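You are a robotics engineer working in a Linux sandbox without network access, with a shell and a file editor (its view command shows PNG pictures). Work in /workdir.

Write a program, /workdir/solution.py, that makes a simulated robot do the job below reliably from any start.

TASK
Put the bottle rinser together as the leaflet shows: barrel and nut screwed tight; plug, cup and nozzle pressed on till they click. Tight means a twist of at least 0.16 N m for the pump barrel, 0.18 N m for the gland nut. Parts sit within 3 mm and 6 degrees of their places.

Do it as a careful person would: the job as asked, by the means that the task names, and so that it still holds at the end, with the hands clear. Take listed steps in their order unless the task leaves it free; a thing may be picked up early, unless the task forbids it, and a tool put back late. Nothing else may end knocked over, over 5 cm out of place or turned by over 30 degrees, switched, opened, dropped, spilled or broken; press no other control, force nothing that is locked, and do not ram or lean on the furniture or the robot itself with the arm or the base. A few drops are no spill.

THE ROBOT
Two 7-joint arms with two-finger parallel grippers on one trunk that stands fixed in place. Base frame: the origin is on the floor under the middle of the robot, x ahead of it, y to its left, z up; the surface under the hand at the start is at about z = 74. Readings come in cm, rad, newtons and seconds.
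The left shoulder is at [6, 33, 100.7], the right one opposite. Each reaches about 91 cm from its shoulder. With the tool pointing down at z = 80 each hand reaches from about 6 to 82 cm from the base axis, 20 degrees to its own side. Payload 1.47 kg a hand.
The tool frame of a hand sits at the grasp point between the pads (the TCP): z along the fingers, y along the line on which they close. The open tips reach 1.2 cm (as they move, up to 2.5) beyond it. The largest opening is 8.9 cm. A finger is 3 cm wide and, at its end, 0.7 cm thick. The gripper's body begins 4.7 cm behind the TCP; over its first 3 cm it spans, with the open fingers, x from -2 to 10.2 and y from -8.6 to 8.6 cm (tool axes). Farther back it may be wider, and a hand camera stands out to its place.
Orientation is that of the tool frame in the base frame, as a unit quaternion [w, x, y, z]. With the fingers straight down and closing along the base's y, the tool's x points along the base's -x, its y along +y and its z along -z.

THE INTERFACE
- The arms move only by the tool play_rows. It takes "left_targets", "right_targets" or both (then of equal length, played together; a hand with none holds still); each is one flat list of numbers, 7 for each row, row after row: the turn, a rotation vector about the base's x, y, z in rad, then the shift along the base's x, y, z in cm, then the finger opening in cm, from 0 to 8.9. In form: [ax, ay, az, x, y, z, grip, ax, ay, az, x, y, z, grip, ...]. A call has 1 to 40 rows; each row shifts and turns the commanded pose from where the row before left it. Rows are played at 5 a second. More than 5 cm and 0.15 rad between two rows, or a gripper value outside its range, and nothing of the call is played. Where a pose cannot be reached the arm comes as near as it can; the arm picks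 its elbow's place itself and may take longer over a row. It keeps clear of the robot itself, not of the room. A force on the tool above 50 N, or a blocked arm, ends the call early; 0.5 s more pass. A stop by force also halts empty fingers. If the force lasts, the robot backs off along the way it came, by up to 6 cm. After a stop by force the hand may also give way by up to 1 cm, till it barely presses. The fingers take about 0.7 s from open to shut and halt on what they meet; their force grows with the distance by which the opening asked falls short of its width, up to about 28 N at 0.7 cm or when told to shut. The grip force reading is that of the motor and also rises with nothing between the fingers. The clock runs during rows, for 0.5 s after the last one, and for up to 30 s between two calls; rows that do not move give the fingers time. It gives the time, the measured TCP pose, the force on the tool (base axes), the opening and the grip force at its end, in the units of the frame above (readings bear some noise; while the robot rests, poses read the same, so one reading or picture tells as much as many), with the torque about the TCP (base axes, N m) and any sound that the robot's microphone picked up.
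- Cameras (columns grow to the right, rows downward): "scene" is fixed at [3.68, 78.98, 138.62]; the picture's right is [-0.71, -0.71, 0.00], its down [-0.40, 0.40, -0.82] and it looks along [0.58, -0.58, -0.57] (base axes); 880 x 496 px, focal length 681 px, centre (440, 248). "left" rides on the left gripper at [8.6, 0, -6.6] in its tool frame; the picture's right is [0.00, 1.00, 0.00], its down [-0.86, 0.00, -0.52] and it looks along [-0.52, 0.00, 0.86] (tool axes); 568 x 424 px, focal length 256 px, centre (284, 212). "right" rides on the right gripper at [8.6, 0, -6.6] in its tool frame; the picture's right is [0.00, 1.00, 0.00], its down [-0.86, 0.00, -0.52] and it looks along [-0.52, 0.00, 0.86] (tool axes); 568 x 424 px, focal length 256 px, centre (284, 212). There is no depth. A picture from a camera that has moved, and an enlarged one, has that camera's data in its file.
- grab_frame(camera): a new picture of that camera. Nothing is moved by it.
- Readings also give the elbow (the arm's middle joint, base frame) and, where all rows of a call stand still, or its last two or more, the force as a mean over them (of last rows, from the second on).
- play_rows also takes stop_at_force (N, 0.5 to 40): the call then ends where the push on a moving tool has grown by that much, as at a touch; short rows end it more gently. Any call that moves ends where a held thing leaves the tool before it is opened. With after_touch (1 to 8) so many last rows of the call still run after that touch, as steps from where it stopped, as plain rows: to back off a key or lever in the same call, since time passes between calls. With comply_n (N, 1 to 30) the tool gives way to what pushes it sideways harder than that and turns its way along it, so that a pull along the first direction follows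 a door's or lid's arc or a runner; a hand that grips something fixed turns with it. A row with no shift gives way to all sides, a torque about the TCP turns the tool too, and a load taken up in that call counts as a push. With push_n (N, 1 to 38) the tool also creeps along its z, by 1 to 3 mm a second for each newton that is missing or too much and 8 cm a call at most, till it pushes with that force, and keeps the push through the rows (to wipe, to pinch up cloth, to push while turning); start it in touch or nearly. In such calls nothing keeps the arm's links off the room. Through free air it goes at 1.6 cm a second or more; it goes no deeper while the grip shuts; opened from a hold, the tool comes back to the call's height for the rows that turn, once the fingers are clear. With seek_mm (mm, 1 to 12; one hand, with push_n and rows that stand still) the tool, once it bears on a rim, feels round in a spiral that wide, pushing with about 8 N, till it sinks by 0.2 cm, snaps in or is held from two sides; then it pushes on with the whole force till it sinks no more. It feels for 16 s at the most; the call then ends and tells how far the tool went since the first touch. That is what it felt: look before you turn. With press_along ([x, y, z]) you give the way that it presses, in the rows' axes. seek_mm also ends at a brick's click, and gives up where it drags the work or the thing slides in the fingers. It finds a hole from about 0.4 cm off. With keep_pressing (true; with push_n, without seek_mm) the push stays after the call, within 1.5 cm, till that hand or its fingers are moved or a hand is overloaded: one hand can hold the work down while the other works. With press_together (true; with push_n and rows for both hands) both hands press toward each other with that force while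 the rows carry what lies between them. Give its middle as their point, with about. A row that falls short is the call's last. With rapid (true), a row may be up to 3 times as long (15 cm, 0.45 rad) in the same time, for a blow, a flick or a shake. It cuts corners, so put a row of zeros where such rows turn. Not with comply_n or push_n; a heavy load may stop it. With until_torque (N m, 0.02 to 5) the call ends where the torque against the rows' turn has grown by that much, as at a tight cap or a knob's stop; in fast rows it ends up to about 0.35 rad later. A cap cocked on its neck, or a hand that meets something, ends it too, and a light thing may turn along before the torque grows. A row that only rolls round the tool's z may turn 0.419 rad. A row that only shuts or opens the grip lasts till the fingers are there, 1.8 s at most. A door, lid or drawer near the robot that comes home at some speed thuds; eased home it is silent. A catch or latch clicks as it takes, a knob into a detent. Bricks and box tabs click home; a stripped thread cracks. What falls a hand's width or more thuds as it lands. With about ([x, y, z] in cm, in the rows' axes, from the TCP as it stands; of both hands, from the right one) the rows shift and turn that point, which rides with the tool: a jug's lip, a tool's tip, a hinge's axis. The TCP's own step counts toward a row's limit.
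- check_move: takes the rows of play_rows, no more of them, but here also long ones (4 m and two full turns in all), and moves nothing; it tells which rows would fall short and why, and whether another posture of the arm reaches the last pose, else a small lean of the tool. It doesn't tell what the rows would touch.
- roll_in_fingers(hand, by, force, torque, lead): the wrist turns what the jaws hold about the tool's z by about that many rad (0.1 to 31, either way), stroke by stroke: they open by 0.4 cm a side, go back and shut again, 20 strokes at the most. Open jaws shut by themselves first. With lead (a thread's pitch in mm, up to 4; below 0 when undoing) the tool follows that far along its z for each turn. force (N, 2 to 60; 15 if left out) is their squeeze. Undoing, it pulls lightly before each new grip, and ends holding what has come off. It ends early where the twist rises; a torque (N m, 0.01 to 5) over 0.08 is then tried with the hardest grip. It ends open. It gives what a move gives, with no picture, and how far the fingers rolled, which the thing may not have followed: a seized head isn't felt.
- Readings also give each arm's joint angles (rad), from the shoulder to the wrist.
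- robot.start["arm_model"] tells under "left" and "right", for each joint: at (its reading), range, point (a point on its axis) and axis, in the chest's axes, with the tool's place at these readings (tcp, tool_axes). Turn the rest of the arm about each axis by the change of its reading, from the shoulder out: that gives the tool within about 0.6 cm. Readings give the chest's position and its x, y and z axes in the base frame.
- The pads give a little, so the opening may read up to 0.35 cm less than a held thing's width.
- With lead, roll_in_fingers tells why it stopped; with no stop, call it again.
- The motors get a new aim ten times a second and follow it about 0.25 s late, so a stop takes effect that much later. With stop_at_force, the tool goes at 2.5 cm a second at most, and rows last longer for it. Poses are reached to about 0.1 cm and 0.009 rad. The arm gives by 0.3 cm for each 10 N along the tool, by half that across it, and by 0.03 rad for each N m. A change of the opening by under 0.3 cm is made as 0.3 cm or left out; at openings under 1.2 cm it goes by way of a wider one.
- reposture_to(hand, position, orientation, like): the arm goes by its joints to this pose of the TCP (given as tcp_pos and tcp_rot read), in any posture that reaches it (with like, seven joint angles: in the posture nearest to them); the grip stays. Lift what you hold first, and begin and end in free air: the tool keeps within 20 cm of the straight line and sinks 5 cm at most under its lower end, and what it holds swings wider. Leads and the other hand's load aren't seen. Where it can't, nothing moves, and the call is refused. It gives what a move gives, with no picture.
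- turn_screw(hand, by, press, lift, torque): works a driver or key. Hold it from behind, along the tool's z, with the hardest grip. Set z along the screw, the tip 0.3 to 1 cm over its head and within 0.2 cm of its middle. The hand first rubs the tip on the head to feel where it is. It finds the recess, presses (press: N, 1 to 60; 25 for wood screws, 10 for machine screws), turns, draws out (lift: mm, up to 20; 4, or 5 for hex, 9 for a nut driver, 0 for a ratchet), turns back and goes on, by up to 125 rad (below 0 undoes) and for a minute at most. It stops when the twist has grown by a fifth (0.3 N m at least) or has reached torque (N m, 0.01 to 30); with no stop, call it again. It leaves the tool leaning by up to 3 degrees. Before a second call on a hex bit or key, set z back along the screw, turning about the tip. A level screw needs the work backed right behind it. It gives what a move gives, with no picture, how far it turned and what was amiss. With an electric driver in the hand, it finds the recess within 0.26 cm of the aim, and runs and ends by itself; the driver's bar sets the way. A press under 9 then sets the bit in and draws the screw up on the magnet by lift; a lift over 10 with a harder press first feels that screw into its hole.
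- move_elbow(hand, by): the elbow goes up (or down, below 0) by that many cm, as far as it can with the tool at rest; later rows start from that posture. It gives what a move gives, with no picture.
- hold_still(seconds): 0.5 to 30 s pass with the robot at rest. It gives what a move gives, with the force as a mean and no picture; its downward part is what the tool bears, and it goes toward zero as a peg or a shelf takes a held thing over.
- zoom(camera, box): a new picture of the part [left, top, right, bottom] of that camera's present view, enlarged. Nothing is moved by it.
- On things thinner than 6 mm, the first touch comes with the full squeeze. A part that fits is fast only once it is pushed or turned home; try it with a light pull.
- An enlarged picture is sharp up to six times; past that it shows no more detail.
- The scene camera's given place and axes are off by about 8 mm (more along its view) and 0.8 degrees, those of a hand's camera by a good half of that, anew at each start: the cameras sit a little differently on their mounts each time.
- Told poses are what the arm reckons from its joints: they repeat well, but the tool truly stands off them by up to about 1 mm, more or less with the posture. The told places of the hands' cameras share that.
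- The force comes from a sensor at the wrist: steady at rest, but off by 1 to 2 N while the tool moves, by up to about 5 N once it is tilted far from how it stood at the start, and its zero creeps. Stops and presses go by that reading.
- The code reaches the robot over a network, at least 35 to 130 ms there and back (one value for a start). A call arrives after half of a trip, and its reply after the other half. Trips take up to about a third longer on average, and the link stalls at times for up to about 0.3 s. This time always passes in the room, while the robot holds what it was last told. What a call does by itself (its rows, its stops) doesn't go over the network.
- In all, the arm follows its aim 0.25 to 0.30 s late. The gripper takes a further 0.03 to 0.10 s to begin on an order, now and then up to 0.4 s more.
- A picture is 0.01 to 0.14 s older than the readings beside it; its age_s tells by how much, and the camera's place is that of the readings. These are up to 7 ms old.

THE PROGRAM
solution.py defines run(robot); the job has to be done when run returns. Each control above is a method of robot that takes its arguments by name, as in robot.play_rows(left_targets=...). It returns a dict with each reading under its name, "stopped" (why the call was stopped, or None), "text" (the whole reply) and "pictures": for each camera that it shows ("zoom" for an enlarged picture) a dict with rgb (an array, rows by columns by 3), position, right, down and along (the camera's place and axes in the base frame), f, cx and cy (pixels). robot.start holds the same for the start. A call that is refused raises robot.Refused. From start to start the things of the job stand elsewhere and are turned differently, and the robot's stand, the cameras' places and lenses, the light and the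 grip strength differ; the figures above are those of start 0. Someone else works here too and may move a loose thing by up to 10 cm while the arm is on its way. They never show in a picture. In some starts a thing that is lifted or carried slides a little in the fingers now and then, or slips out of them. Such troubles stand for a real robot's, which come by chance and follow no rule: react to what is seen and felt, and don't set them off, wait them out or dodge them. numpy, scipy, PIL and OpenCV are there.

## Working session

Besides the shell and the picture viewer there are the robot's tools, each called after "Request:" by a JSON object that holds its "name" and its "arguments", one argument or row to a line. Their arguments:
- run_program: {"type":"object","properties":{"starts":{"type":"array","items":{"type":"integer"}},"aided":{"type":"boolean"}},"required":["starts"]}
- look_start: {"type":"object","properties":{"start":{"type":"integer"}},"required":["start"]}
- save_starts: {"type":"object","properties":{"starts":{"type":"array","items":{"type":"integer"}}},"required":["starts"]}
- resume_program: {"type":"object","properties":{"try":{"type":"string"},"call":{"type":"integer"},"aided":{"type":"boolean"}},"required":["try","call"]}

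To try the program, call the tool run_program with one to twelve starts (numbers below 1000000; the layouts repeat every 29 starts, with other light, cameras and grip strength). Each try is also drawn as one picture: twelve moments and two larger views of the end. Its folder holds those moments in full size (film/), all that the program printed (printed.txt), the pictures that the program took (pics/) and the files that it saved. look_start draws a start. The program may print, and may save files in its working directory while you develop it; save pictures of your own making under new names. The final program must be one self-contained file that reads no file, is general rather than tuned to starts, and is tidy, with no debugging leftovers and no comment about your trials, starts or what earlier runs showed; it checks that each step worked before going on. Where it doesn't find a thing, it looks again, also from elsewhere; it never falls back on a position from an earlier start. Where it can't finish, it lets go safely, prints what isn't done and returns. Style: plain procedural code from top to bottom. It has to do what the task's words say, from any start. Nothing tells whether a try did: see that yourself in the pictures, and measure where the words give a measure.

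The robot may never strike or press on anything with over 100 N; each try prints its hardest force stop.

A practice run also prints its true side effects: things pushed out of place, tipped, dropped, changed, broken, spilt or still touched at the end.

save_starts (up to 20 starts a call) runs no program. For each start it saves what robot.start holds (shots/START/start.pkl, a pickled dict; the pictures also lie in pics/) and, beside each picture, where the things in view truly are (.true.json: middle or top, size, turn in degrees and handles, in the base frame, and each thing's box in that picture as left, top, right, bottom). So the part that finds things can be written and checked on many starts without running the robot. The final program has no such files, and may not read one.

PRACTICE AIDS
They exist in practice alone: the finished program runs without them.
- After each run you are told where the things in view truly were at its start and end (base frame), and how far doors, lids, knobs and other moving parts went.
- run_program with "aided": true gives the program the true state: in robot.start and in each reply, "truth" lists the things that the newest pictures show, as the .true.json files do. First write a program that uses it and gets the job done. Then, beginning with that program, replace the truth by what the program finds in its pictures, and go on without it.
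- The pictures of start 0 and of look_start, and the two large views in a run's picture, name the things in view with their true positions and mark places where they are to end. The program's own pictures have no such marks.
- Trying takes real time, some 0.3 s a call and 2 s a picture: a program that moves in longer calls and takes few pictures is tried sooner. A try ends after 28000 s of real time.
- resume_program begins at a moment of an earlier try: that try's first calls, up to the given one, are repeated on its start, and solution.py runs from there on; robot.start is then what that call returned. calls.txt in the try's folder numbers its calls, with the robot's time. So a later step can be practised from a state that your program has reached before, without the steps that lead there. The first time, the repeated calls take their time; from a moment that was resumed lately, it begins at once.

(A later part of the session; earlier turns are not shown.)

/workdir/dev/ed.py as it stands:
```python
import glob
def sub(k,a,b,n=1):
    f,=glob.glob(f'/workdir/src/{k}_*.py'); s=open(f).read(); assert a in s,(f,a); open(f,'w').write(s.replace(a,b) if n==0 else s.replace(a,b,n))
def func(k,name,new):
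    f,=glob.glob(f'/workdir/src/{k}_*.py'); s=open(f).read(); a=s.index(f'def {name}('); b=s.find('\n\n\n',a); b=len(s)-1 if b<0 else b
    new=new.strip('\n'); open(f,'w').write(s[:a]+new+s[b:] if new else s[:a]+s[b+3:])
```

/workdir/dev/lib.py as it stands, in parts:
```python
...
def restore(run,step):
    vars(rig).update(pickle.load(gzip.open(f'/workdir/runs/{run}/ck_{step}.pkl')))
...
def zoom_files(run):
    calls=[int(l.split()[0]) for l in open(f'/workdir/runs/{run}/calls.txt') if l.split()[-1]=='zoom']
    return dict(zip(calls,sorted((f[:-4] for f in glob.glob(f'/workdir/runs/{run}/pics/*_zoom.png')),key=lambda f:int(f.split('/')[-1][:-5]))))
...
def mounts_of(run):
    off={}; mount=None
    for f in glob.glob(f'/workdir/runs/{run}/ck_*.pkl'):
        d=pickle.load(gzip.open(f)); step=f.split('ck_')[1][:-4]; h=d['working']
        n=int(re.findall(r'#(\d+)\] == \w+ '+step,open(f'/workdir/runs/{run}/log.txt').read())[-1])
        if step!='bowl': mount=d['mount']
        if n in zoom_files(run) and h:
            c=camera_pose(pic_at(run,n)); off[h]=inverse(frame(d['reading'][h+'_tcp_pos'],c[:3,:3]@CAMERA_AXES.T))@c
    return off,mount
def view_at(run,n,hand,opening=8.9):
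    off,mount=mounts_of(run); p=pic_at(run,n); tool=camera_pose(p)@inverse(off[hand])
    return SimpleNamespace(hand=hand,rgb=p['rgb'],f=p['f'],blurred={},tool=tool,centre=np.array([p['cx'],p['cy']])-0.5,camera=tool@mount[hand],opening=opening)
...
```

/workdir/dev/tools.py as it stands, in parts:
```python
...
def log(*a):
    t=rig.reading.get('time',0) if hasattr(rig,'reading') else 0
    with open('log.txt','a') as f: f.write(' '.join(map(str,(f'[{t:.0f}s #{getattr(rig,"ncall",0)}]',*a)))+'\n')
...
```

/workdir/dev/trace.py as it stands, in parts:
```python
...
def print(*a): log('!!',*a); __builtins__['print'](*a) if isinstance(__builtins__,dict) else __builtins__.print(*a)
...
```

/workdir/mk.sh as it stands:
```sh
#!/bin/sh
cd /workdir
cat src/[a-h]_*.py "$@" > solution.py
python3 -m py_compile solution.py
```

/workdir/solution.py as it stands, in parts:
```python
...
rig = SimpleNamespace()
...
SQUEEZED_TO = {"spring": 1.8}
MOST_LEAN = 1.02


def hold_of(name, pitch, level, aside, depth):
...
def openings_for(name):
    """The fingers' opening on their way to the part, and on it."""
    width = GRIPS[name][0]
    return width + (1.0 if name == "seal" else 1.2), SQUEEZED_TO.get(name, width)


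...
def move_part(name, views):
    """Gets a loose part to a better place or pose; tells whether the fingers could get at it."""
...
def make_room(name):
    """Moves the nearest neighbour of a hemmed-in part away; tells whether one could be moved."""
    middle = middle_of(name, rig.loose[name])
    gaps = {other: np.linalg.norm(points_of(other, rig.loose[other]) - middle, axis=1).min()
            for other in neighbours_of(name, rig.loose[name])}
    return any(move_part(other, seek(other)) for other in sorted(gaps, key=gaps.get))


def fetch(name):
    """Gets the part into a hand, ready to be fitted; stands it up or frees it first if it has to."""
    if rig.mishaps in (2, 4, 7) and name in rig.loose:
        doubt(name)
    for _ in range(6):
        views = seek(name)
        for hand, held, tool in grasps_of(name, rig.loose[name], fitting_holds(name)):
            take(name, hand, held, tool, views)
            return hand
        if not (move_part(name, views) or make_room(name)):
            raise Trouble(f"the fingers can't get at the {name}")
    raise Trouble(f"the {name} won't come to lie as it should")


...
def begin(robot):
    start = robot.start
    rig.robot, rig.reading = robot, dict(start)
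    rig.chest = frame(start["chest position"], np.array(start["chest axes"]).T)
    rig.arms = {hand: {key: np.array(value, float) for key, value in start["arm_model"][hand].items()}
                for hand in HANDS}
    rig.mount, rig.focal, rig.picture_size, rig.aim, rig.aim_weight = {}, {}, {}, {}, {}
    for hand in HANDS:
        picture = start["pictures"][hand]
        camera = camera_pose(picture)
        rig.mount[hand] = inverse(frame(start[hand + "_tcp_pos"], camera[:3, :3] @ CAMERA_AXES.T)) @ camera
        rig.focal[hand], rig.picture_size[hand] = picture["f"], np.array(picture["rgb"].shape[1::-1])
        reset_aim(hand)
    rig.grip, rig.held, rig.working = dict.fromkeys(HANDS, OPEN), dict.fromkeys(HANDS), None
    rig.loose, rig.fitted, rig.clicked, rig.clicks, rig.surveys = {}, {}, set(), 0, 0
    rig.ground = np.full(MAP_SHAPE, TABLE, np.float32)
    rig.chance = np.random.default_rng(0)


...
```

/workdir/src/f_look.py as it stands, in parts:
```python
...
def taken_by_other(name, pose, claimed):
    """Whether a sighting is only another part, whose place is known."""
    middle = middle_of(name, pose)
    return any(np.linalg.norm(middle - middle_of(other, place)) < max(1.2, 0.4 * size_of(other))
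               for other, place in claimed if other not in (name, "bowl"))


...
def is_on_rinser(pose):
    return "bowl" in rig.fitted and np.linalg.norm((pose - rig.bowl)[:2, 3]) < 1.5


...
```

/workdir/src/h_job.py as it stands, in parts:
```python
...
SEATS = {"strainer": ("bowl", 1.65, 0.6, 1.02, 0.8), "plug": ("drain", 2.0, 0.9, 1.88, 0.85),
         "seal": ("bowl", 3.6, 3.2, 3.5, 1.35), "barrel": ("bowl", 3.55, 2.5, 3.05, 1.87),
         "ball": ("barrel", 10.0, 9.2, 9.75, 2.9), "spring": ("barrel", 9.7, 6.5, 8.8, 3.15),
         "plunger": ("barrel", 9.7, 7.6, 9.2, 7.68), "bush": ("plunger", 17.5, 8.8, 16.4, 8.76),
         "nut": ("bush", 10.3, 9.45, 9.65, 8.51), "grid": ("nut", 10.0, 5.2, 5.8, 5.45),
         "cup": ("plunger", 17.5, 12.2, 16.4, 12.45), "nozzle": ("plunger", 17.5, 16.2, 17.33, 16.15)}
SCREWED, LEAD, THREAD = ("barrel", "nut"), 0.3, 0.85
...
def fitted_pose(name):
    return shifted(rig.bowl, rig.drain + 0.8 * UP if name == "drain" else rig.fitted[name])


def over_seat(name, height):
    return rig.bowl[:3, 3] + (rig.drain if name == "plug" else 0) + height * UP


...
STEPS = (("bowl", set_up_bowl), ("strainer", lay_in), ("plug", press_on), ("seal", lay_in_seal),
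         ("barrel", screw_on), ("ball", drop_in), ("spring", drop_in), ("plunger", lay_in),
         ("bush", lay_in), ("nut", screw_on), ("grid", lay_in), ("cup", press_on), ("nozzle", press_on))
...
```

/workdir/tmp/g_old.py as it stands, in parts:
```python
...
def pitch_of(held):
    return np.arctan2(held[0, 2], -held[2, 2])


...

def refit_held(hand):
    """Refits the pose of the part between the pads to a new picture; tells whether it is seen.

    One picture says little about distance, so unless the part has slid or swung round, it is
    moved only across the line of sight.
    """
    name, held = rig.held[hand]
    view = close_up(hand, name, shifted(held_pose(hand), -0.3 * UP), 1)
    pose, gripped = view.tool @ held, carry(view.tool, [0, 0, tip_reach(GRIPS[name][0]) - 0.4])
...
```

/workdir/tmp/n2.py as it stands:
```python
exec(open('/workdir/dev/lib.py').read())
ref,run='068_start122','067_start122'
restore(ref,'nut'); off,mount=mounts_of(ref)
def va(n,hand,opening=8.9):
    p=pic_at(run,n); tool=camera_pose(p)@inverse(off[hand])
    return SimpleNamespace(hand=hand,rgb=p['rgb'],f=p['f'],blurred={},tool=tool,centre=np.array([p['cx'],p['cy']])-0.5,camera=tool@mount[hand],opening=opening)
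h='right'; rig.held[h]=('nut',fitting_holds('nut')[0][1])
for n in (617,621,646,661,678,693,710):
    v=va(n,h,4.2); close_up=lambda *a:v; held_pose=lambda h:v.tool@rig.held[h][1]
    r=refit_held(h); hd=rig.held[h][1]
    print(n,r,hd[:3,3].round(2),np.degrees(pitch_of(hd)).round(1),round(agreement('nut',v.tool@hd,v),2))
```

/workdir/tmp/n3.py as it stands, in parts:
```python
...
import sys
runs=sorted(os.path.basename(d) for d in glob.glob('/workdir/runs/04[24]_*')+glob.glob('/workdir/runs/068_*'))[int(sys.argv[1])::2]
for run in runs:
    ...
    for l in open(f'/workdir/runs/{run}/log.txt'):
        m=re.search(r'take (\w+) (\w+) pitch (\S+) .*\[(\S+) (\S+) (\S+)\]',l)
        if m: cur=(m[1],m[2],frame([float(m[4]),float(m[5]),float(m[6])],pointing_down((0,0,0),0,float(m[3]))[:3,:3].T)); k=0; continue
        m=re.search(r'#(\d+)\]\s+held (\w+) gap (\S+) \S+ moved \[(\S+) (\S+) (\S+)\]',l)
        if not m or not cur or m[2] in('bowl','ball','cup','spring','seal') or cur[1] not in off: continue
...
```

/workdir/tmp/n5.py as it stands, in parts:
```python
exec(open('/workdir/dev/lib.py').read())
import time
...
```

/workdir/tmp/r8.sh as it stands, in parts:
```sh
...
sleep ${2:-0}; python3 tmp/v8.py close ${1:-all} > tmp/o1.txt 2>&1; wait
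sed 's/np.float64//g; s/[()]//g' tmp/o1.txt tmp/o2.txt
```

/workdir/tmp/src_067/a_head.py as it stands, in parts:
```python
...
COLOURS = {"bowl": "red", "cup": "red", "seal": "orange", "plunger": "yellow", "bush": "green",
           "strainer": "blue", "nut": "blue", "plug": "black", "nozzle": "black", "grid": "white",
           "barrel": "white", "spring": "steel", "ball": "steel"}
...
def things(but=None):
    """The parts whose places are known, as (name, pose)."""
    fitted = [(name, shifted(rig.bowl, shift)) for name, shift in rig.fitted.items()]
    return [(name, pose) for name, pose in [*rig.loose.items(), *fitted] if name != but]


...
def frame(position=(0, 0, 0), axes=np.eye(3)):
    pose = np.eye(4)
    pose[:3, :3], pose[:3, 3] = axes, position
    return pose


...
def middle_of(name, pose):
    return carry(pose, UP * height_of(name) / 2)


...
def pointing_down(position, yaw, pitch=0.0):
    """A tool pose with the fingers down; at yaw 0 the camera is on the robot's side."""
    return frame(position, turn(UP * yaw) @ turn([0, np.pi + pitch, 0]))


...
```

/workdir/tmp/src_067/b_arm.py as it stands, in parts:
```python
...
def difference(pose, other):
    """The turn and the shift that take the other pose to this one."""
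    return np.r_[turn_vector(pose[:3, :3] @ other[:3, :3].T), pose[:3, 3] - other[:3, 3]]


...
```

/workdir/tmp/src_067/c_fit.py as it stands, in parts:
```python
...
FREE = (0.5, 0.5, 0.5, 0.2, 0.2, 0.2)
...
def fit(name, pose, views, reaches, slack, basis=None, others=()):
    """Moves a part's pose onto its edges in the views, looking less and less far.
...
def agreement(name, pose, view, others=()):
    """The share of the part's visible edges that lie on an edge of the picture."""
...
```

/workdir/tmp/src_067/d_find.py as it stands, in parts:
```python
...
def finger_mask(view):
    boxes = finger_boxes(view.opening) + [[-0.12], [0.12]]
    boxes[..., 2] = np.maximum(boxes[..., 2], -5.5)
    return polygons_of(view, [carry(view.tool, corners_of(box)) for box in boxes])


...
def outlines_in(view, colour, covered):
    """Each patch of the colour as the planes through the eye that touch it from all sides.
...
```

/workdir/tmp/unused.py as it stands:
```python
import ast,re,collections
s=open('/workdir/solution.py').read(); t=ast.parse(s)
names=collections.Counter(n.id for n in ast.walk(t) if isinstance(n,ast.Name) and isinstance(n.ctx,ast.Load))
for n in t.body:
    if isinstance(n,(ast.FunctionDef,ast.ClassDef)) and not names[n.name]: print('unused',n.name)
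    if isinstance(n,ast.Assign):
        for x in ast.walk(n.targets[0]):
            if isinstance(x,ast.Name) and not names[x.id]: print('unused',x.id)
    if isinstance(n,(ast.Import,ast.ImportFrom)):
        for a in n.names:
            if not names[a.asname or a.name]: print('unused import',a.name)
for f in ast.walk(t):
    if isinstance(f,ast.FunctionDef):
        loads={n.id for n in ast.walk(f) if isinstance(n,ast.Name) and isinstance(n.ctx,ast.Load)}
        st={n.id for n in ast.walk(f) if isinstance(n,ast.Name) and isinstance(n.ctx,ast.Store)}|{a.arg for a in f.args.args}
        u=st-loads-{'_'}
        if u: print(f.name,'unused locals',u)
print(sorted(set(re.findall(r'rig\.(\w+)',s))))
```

```bash
cd /workdir && python3 - <<'EOF'
import sys; sys.path.insert(0,'dev')
from ed import *
sub('g','''    return width + (1.0 if name == "seal" else 1.2), SQUEEZED_TO.get(name, width)''','''    return width + (1.0 if name == "seal" else rig.leeway), SQUEEZED_TO.get(name, width)''')
sub('g','''MOST_LEAN = 1.02
''','''MOST_LEAN = 1.02
LEEWAY = 1.2
''')
sub('g','''def fetch(name):''','''def move_narrowly(name, views):
    """A last resort for a hemmed-in part: the fingers open barely wider than it is."""
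    rig.leeway = 0.4
    try:
        return move_part(name, views)
    finally:
        rig.leeway = LEEWAY


def fetch(name):''')
sub('g','''        if not (move_part(name, views) or make_room(name)):''','''        if not (move_part(name, views) or make_room(name) or move_narrowly(name, views)):''')
sub('h','''    rig.chance = np.random.default_rng(0)''','''    rig.chance, rig.leeway = np.random.default_rng(0), LEEWAY''')
EOF
echo "rig.leeway=1.2" >> dev/lib.py
./mk.sh && python3 tmp/unused.py; awk 'length>110' solution.py; diff tmp/cand_067.py solution.py; python3 tmp/n2.py | tail -2
```

```text
unused run
['aim', 'aim_weight', 'arms', 'boards', 'bowl', 'chance', 'chest', 'clicked', 'clicks', 'drain', 'fitted', 'focal', 'grip', 'ground', 'guesses', 'held', 'leaflet', 'leeway', 'loose', 'mishaps', 'mount', 'picture_size', 'reading', 'robot', 'surveys', 'working']
1258a1259,1262
> def is_on_rinser(pose):
>     return "bowl" in rig.fitted and np.linalg.norm((pose - rig.bowl)[:2, 3]) < 1.5
> 
> 
1274c1278,1283
<         if name == "barrel":
---
>         found = [(score, pose) for score, pose in found if not taken_by_other(name, pose, things())]
>         if is_on_rinser(guess):
>             pose = fit(name, guess, views, (0.25, 0.12, 0.06), FREE, others=things(name))
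>             score = np.mean([agreement(name, pose, view, things(name)) for view in views])
>             found += [(score, pose)] * (score > 0.38)
>         elif name == "barrel":
1277,1278c1286
<             found += [(score, pose)] * (score > 0.45)
<         found = [(score, pose) for score, pose in found if not taken_by_other(name, pose, things())]
---
>             found += [(score, pose)] * (score > 0.45 and not taken_by_other(name, pose, things()))
1397a1406
> LEEWAY = 1.2
1435c1444
<     return width + (1.0 if name == "seal" else 1.2), SQUEEZED_TO.get(name, width)
---
>     return width + (1.0 if name == "seal" else rig.leeway), SQUEEZED_TO.get(name, width)
1544,1545c1553,1554
<     One picture says little about distance, so unless the part has slid or swung round, it is
<     moved only across the line of sight.
---
>     One picture says little about distance, so unless the part has clearly slid or swung round,
>     it is moved only across the line of sight.
1565c1574,1575
<         swung = refitted(basis @ frame(axes=turn([0, swing, 0])) @ inverse(basis) @ pose, 0.1)
---
>         start = basis @ frame(axes=turn([0, swing, 0])) @ inverse(basis) @ pose
>         swung = refitted(start, 0.1)
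1568a1579,1582
>         for slide in (0, 0.4):
>             both = fit(name, shifted(start, -slide * UP), [view], (0.3, 0.15, 0.07, 0.04, 0.03),
>                        (0.5, 0.1, 0.5, 1e-4, 0.2, 1e-4), basis)
>             options.append((0.08 if np.linalg.norm(difference(both, pose)[:3]) > 0.055 else 0.3, both))
1724a1739,1747
> def move_narrowly(name, views):
>     """A last resort for a hemmed-in part: the fingers open barely wider than it is."""
>     rig.leeway = 0.4
>     try:
>         return move_part(name, views)
>     finally:
>         rig.leeway = LEEWAY
> 
> 
1734c1757
<         if not (move_part(name, views) or make_room(name)):
---
>         if not (move_part(name, views) or make_room(name) or move_narrowly(name, views)):
1860c1883
<     for aside in ASIDES[:3 if name == "cup" else None]:
---
>     for aside in ASIDES[:{"cup": 3, "nut": 4 + 3 * rig.mishaps}.get(name)]:
1880c1903
< def unfit(name, why):
---
> def unfit(name, why, seen=None):
1882c1905
<     rig.loose[name] = fitted_pose(name)
---
>     rig.loose[name] = fitted_pose(name) if seen is None else rig.bowl @ seen
1922,1927c1945,1948
< def lay_in(name):
<     """A part that only has to be laid or slid in."""
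<     if name not in rig.fitted:
<         leave(put_on(name))
<     if not is_seated(name, inspect(name, seat_guesses(name, SEATS[name][4] + 0.55))):
<         unfit(name, f"the {name} doesn't sit right")
---
> def is_over_seat(name, pose):
>     """Whether the part was seen nearly upright in its place, if perhaps too high."""
>     return (pose is not None and tilt_of(pose) < 0.2
>             and np.linalg.norm((pose - seat_guesses(name)[0])[:2, 3]) < 0.35)
1941a1963,1977
> def lay_in(name):
>     """A part that only has to be laid or slid in; a bush that jams is eased down by its flange."""
>     if name not in rig.fitted:
>         leave(put_on(name))
>     for count in range(3):
>         pose = inspect(name, seat_guesses(name, SEATS[name][4] + 0.55))
>         if is_seated(name, pose):
>             return
>         if name != "bush" or count == 2 or not is_over_seat(name, pose):
>             break
>         hand, tool = point_fingers(2.2, carry(rig.bowl @ pose, 0.86 * UP), YAWS[::6] - np.pi / 2)
>         move(hand, shifted(tool, UP * (SEATS[name][4] - pose[2, 3])), 0.3, stop_at_force=8)
>     unfit(name, f"the {name} doesn't sit right", pose)
> 
> 
1962c1998
<     unfit(name, "the seal is not round the boss")
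---
>     unfit(name, "the seal is not round the boss", pose)
2033,2035c2069
<         if pose is None or tilt_of(pose) > 0.2:
<             break
<         if np.linalg.norm((pose - seat_guesses(name)[0])[:2, 3]) > 0.35:
---
>         if not is_over_seat(name, pose):
2046c2080
<     unfit(name, f"the {name} did not click in")
---
>     unfit(name, f"the {name} did not click in", pose)
2157c2191
<     rig.chance = np.random.default_rng(0)
---
>     rig.chance, rig.leeway = np.random.default_rng(0), LEEWAY
693 True [-0.01 -0.01  3.77] 6.2 0.7
710 True [-0.   -0.01  3.77] 6.2 0.71
```

```bash
cd /workdir && cat > tmp/n6.py <<'EOF'
exec(open('/workdir/dev/lib.py').read())
cv2.setNumThreads(1)
runs=sorted(os.path.basename(d) for d in glob.glob('/workdir/runs/04[24]_*')+glob.glob('/workdir/runs/068_*'))
import collections; S=collections.defaultdict(list)
for run in runs:
    try: off,mount=mounts_of(run)
    except Exception: continue
    L=open(f'/workdir/runs/{run}/log.txt').read()
    for name,_ in STEPS[1:]:
        m=re.findall(r'#(\d+)\] == \w+ '+name,L)
        if not m or not os.path.exists(f'/workdir/runs/{run}/ck_{name}.pkl'): continue
        restore(run,name); rig.leeway=1.2; h=rig.working; n=int(m[-1])
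        if h not in off: continue
        Z=[z for z in range(n-6,n+1) if z in zoom_files(run)]
        if not Z: continue
        V=[view_at(run,z,h) for z in {Z[0],Z[-1]}]
        g=frame(over_seat(name,SEATS[name][4]+(THREAD if name in SCREWED else 0)))
        p=fit(name,g,V,(0.25,0.12,0.06),FREE,others=things(name)); S[name].append(np.mean([agreement(name,p,v,things(name)) for v in V]))
for k,v in S.items(): print(k,len(v),np.sort(v)[-5:].round(2))
EOF
cat > tmp/n7.py <<'EOF'
exec(open('/workdir/dev/lib.py').read())
cv2.setNumThreads(1)
new=refit_held; src=open('/workdir/tmp/g_old.py').read(); a=src.index('def refit_held'); exec(src[a:src.index('\n\n\n',a)]); old=refit_held
runs=sorted(os.path.basename(d) for d in glob.glob('/workdir/runs/04[24]_*')+glob.glob('/workdir/runs/068_*')); N=0; rig.held={}
for run in runs:
    try: off,mount=mounts_of(run)
    except Exception as e: continue
    cur=None
    for l in open(f'/workdir/runs/{run}/log.txt'):
        m=re.search(r'take (\w+) (\w+) pitch (\S+) .*\[(\S+) (\S+) (\S+)\]',l)
        if m: cur=(m[1],m[2],frame([float(m[4]),float(m[5]),float(m[6])],pointing_down((0,0,0),0,float(m[3]))[:3,:3].T)); k=0; continue
        m=re.search(r'#(\d+)\]\s+held (\w+) gap (\S+) ',l)
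        if not m or not cur or m[2] in('bowl','ball','cup','spring','seal') or cur[1] not in off: continue
        k+=1
        if k!=2 or int(m[1]) not in zoom_files(run): continue
        n=int(m[1]); name,h,held=cur
        v=view_at(run,n,h,float(m[3])); close_up=lambda *a:v; held_pose=lambda h:v.tool@rig.held[h][1]; R=[]
        for f in (old,new):
            rig.held[h]=(name,held); ok=f(h); R.append((ok,rig.held[h][1]))
        N+=1; d=difference(R[1][1],R[0][1])
        if abs(d).max()>0.01: print(run,n,name,[(ok,round(agreement(name,v.tool@p,v),2),(p-held)[:3,3].round(2),round(np.degrees(pitch_of(p)-pitch_of(held)),1)) for ok,p in R],flush=True)
print(N)
EOF
(timeout 280 python3 tmp/n7.py > tmp/n7.txt 2>&1 &) ; timeout 200 python3 tmp/n6.py; for i in $(seq 200); do pgrep -f n7.py >/dev/null || break; sleep 1; done; cat tmp/n7.txt | sed 's/np.float64//g'
```

```text
strainer 22 [0.15 0.16 0.18 0.18 0.19]
plug 22 [0.33 0.33 0.36 0.36 0.43]
seal 22 [0.35 0.35 0.36 0.39 0.43]
barrel 22 [0.2  0.2  0.21 0.25 0.26]
ball 22 [0. 0. 0. 0. 0.]
spring 20 [0.58 0.58 0.58 0.59 0.59]
plunger 20 [0.81 0.83 0.83 0.83 0.84]
bush 20 [0.49 0.49 0.5  0.51 0.53]
nut 20 [0.22 0.22 0.23 0.23 0.24]
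grid 18 [0.14 0.14 0.14 0.15 0.15]
cup 18 [0.2  0.21 0.21 0.21 0.22]
nozzle 18 [0.17 0.18 0.19 0.2  0.2 ]
042_start35 198 plug [(True, 0.37, array([ 0.  ,  0.  , -0.23]), (0.0)), (True, 0.54, array([-0.11,  0.  , -0.14]), (4.3))]
042_start38 205 plug [(True, 0.28, array([-0.01, -0.01, -0.01]), (0.0)), (True, 0.4, array([-0.1 , -0.02, -0.08]), (5.7))]
042_start44 192 plug [(np.True_, 0.51, array([-0.15, -0.01,  0.04]), (8.7)), (True, 0.51, array([-0.16, -0.01,  0.08]), (7.5))]
042_start45 214 plug [(True, 0.33, array([ 0.02, -0.  ,  0.02]), (-0.0)), (True, 0.53, array([-0.03, -0.05,  0.01]), (5.0))]
042_start46 210 plug [(np.True_, 0.47, array([-0.15, -0.01,  0.04]), (8.3)), (True, 0.48, array([-0.12, -0.01,  0.06]), (7.0))]
044_start60 607 bush [(True, 0.36, array([ 0.05,  0.01, -0.25]), (0.0)), (True, 0.63, array([-0.09,  0.02, -0.08]), (1.3))]
044_start61 189 plug [(True, 0.43, array([ 0.01, -0.  ,  0.01]), (-0.0)), (True, 0.56, array([-0.04, -0.02,  0.  ]), (5.3))]
044_start65 238 plug [(True, 0.53, array([0.  , 0.01, 0.43]), (0.0)), (True, 0.58, array([-0.18,  0.02,  0.39]), (7.7))]
044_start66 192 plug [(True, 0.46, array([-0.02,  0.01, -0.02]), (0.0)), (True, 0.55, array([-0.2 ,  0.04,  0.02]), (5.8))]
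044_start72 203 plug [(False, 0.19, array([0., 0., 0.]), (0.0)), (True, 0.45, array([-0.21,  0.  , -0.12]), (7.2))]
068_start117 196 plug [(np.True_, 0.5, array([-0.08,  0.01, -0.01]), (2.9)), (True, 0.53, array([-0.08,  0.02, -0.07]), (6.3))]
180
```

```bash
cd /workdir && python3 - <<'EOF'
import sys; sys.path.insert(0,'dev')
from ed import *
sub('g','''        for slide in (0, 0.4):
''','''        for slide in (0, 0.4) if name != "plug" else ():
''')
func('f','is_on_rinser','''
def seen_on_rinser(name, guess, views):
    """A part that hangs over its seat, as a list of one (score, pose) or of none."""
    others = things(name)
    pose = fit(name, guess, views, (0.25, 0.12, 0.06), FREE, others=others)
    score = np.mean([agreement(name, pose, view, others) for view in views])
    coloured = all(any((planes[:, :3] @ middle_of(name, pose) - planes[:, 3]).max() < 0.3
                       for planes in outlines_in(view, COLOURS[name], finger_mask(view))) for view in views)
    return [(score, pose)] * (coloured and score > 0.38 and name != "spring")
''')
sub('f','''        if is_on_rinser(guess):
            pose = fit(name, guess, views, (0.25, 0.12, 0.06), FREE, others=things(name))
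            score = np.mean([agreement(name, pose, view, things(name)) for view in views])
            found += [(score, pose)] * (score > 0.38)
''','''        if "bowl" in rig.fitted and np.linalg.norm((guess - rig.bowl)[:2, 3]) < 1.5:
            found += seen_on_rinser(name, guess, views)
''')
EOF
cat > tmp/n6.py <<'EOF'
exec(open('/workdir/dev/lib.py').read())
cv2.setNumThreads(1)
runs=sorted(os.path.basename(d) for d in glob.glob('/workdir/runs/04[24]_*')+glob.glob('/workdir/runs/068_*'))[int(sys.argv[1])::2]
import collections; S=collections.defaultdict(list); T=collections.defaultdict(list)
for run in runs:
    try: off,mount=mounts_of(run)
    except Exception: continue
    L=open(f'/workdir/runs/{run}/log.txt').read()
    for (prev,_),(name,_) in zip(STEPS,STEPS[1:]):
        m=re.findall(r'#(\d+)\] == \w+ '+name,L)
        if not m or not os.path.exists(f'/workdir/runs/{run}/ck_{name}.pkl'): continue
        restore(run,name); rig.leeway=1.2; h=rig.working; n=int(m[-1])
        if h not in off: continue
        Z=[z for z in range(n-6,n+1) if z in zoom_files(run)]
        if not Z: continue
        V=[view_at(run,z,h) for z in {Z[0],Z[-1]}]
        g=frame(over_seat(name,SEATS[name][4]+(THREAD if name in SCREWED else 0)))
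        if name!='plug': S[name].append(len(seen_on_rinser(name,g,V)))
        if prev not in('bowl','plug'): T[prev].append(len(seen_on_rinser(prev,fitted_pose(prev),V)))
print('absent',{k:f'{sum(v)}/{len(v)}' for k,v in S.items()}); print('present',{k:f'{sum(v)}/{len(v)}' for k,v in T.items()})
EOF
(timeout 280 python3 tmp/n6.py 0 > tmp/n6.txt 2>&1 &) ; timeout 280 python3 tmp/n6.py 1; for i in $(seq 100); do pgrep -f n6.py >/dev/null || break; sleep 1; done; cat tmp/n6.txt
sed -i 's/^    rig.loose\[.bush.\]=p/    print("seen",[(s,P(q)) for s,q in seen_on_rinser("bush",p,V)]); rig.loose["bush"]=p/' tmp/n4.py; python3 tmp/n4.py | grep seen
```

```text
Traceback (most recent call last):
  File "/workdir/tmp/n6.py", line 18, in <module>
    if name!='plug': S[name].append(len(seen_on_rinser(name,g,V)))
                                        ~~~~~~~~~~~~~~^^^^^^^^^^
  File "src/f_look.py", line 146, in seen_on_rinser
    return [(score, pose)] * (coloured and score > 0.38 and name != "spring")
           ~~~~~~~~~~~~~~~~^~~~~~~~~~~~~~~~~~~~~~~~~~~~~~~~~~~~~~~~~~~~~~~~~~
TypeError: can't multiply sequence by non-int of type 'numpy.bool'
seen [(np.float64(0.5024700865368774), '[35.79  8.7  83.19] t4.0')]
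Traceback (most recent call last):
  File "/workdir/tmp/n6.py", line 18, in <module>
    if name!='plug': S[name].append(len(seen_on_rinser(name,g,V)))
                                        ~~~~~~~~~~~~~~^^^^^^^^^^
  File "src/f_look.py", line 146, in seen_on_rinser
    return [(score, pose)] * (coloured and score > 0.38 and name != "spring")
           ~~~~~~~~~~~~~~~~^~~~~~~~~~~~~~~~~~~~~~~~~~~~~~~~~~~~~~~~~~~~~~~~~~
TypeError: can't multiply sequence by non-int of type 'numpy.bool'
```

```bash
cd /workdir && python3 - <<'EOF'
import sys; sys.path.insert(0,'dev')
from ed import *
sub('f','''    return [(score, pose)] * (coloured and score > 0.38 and name != "spring")''','''    return [(score, pose)] if coloured and score > 0.38 and name != "spring" else []''')
sub('f','''            found += [(score, pose)] * (score > 0.45 and not taken_by_other(name, pose, things()))''','''            if score > 0.45 and not taken_by_other(name, pose, things()):
                found.append((score, pose))''')
EOF
(timeout 280 python3 tmp/n6.py 0 > tmp/n6.txt 2>&1 &) ; timeout 280 python3 tmp/n6.py 1; for i in $(seq 100); do pgrep -f 'n6.py' >/dev/null || break; sleep 1; done; cat tmp/n6.txt; grep -n '\] \* (' src/*.py
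```

```text
absent {'strainer': '0/11', 'seal': '0/11', 'barrel': '0/11', 'ball': '0/11', 'spring': '0/9', 'plunger': '0/9', 'bush': '0/9', 'nut': '0/9', 'grid': '0/8', 'cup': '0/8', 'nozzle': '0/8'}
present {'strainer': '11/11', 'seal': '7/11', 'barrel': '11/11', 'ball': '9/9', 'spring': '0/9', 'plunger': '9/9', 'bush': '9/9', 'nut': '8/8', 'grid': '8/8', 'cup': '8/8'}
absent {'strainer': '0/11', 'seal': '0/11', 'barrel': '0/11', 'ball': '0/11', 'spring': '0/11', 'plunger': '0/11', 'bush': '0/11', 'nut': '0/11', 'grid': '0/10', 'cup': '0/10', 'nozzle': '0/10'}
present {'strainer': '11/11', 'seal': '10/11', 'barrel': '11/11', 'ball': '11/11', 'spring': '0/11', 'plunger': '11/11', 'bush': '11/11', 'nut': '10/10', 'grid': '10/10', 'cup': '9/10'}
```

```bash
cd /workdir && ./mk.sh && python3 tmp/unused.py; awk 'length>110' solution.py; cp solution.py tmp/cand_069.py; rm -rf tmp/src_069; cp -r src tmp/src_069; python3 tmp/n2.py | tail -1
```

```text
unused run
['aim', 'aim_weight', 'arms', 'boards', 'bowl', 'chance', 'chest', 'clicked', 'clicks', 'drain', 'fitted', 'focal', 'grip', 'ground', 'guesses', 'held', 'leaflet', 'leeway', 'loose', 'mishaps', 'mount', 'picture_size', 'reading', 'robot', 'surveys', 'working']
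710 True [-0.   -0.01  3.77] 6.2 0.71
```

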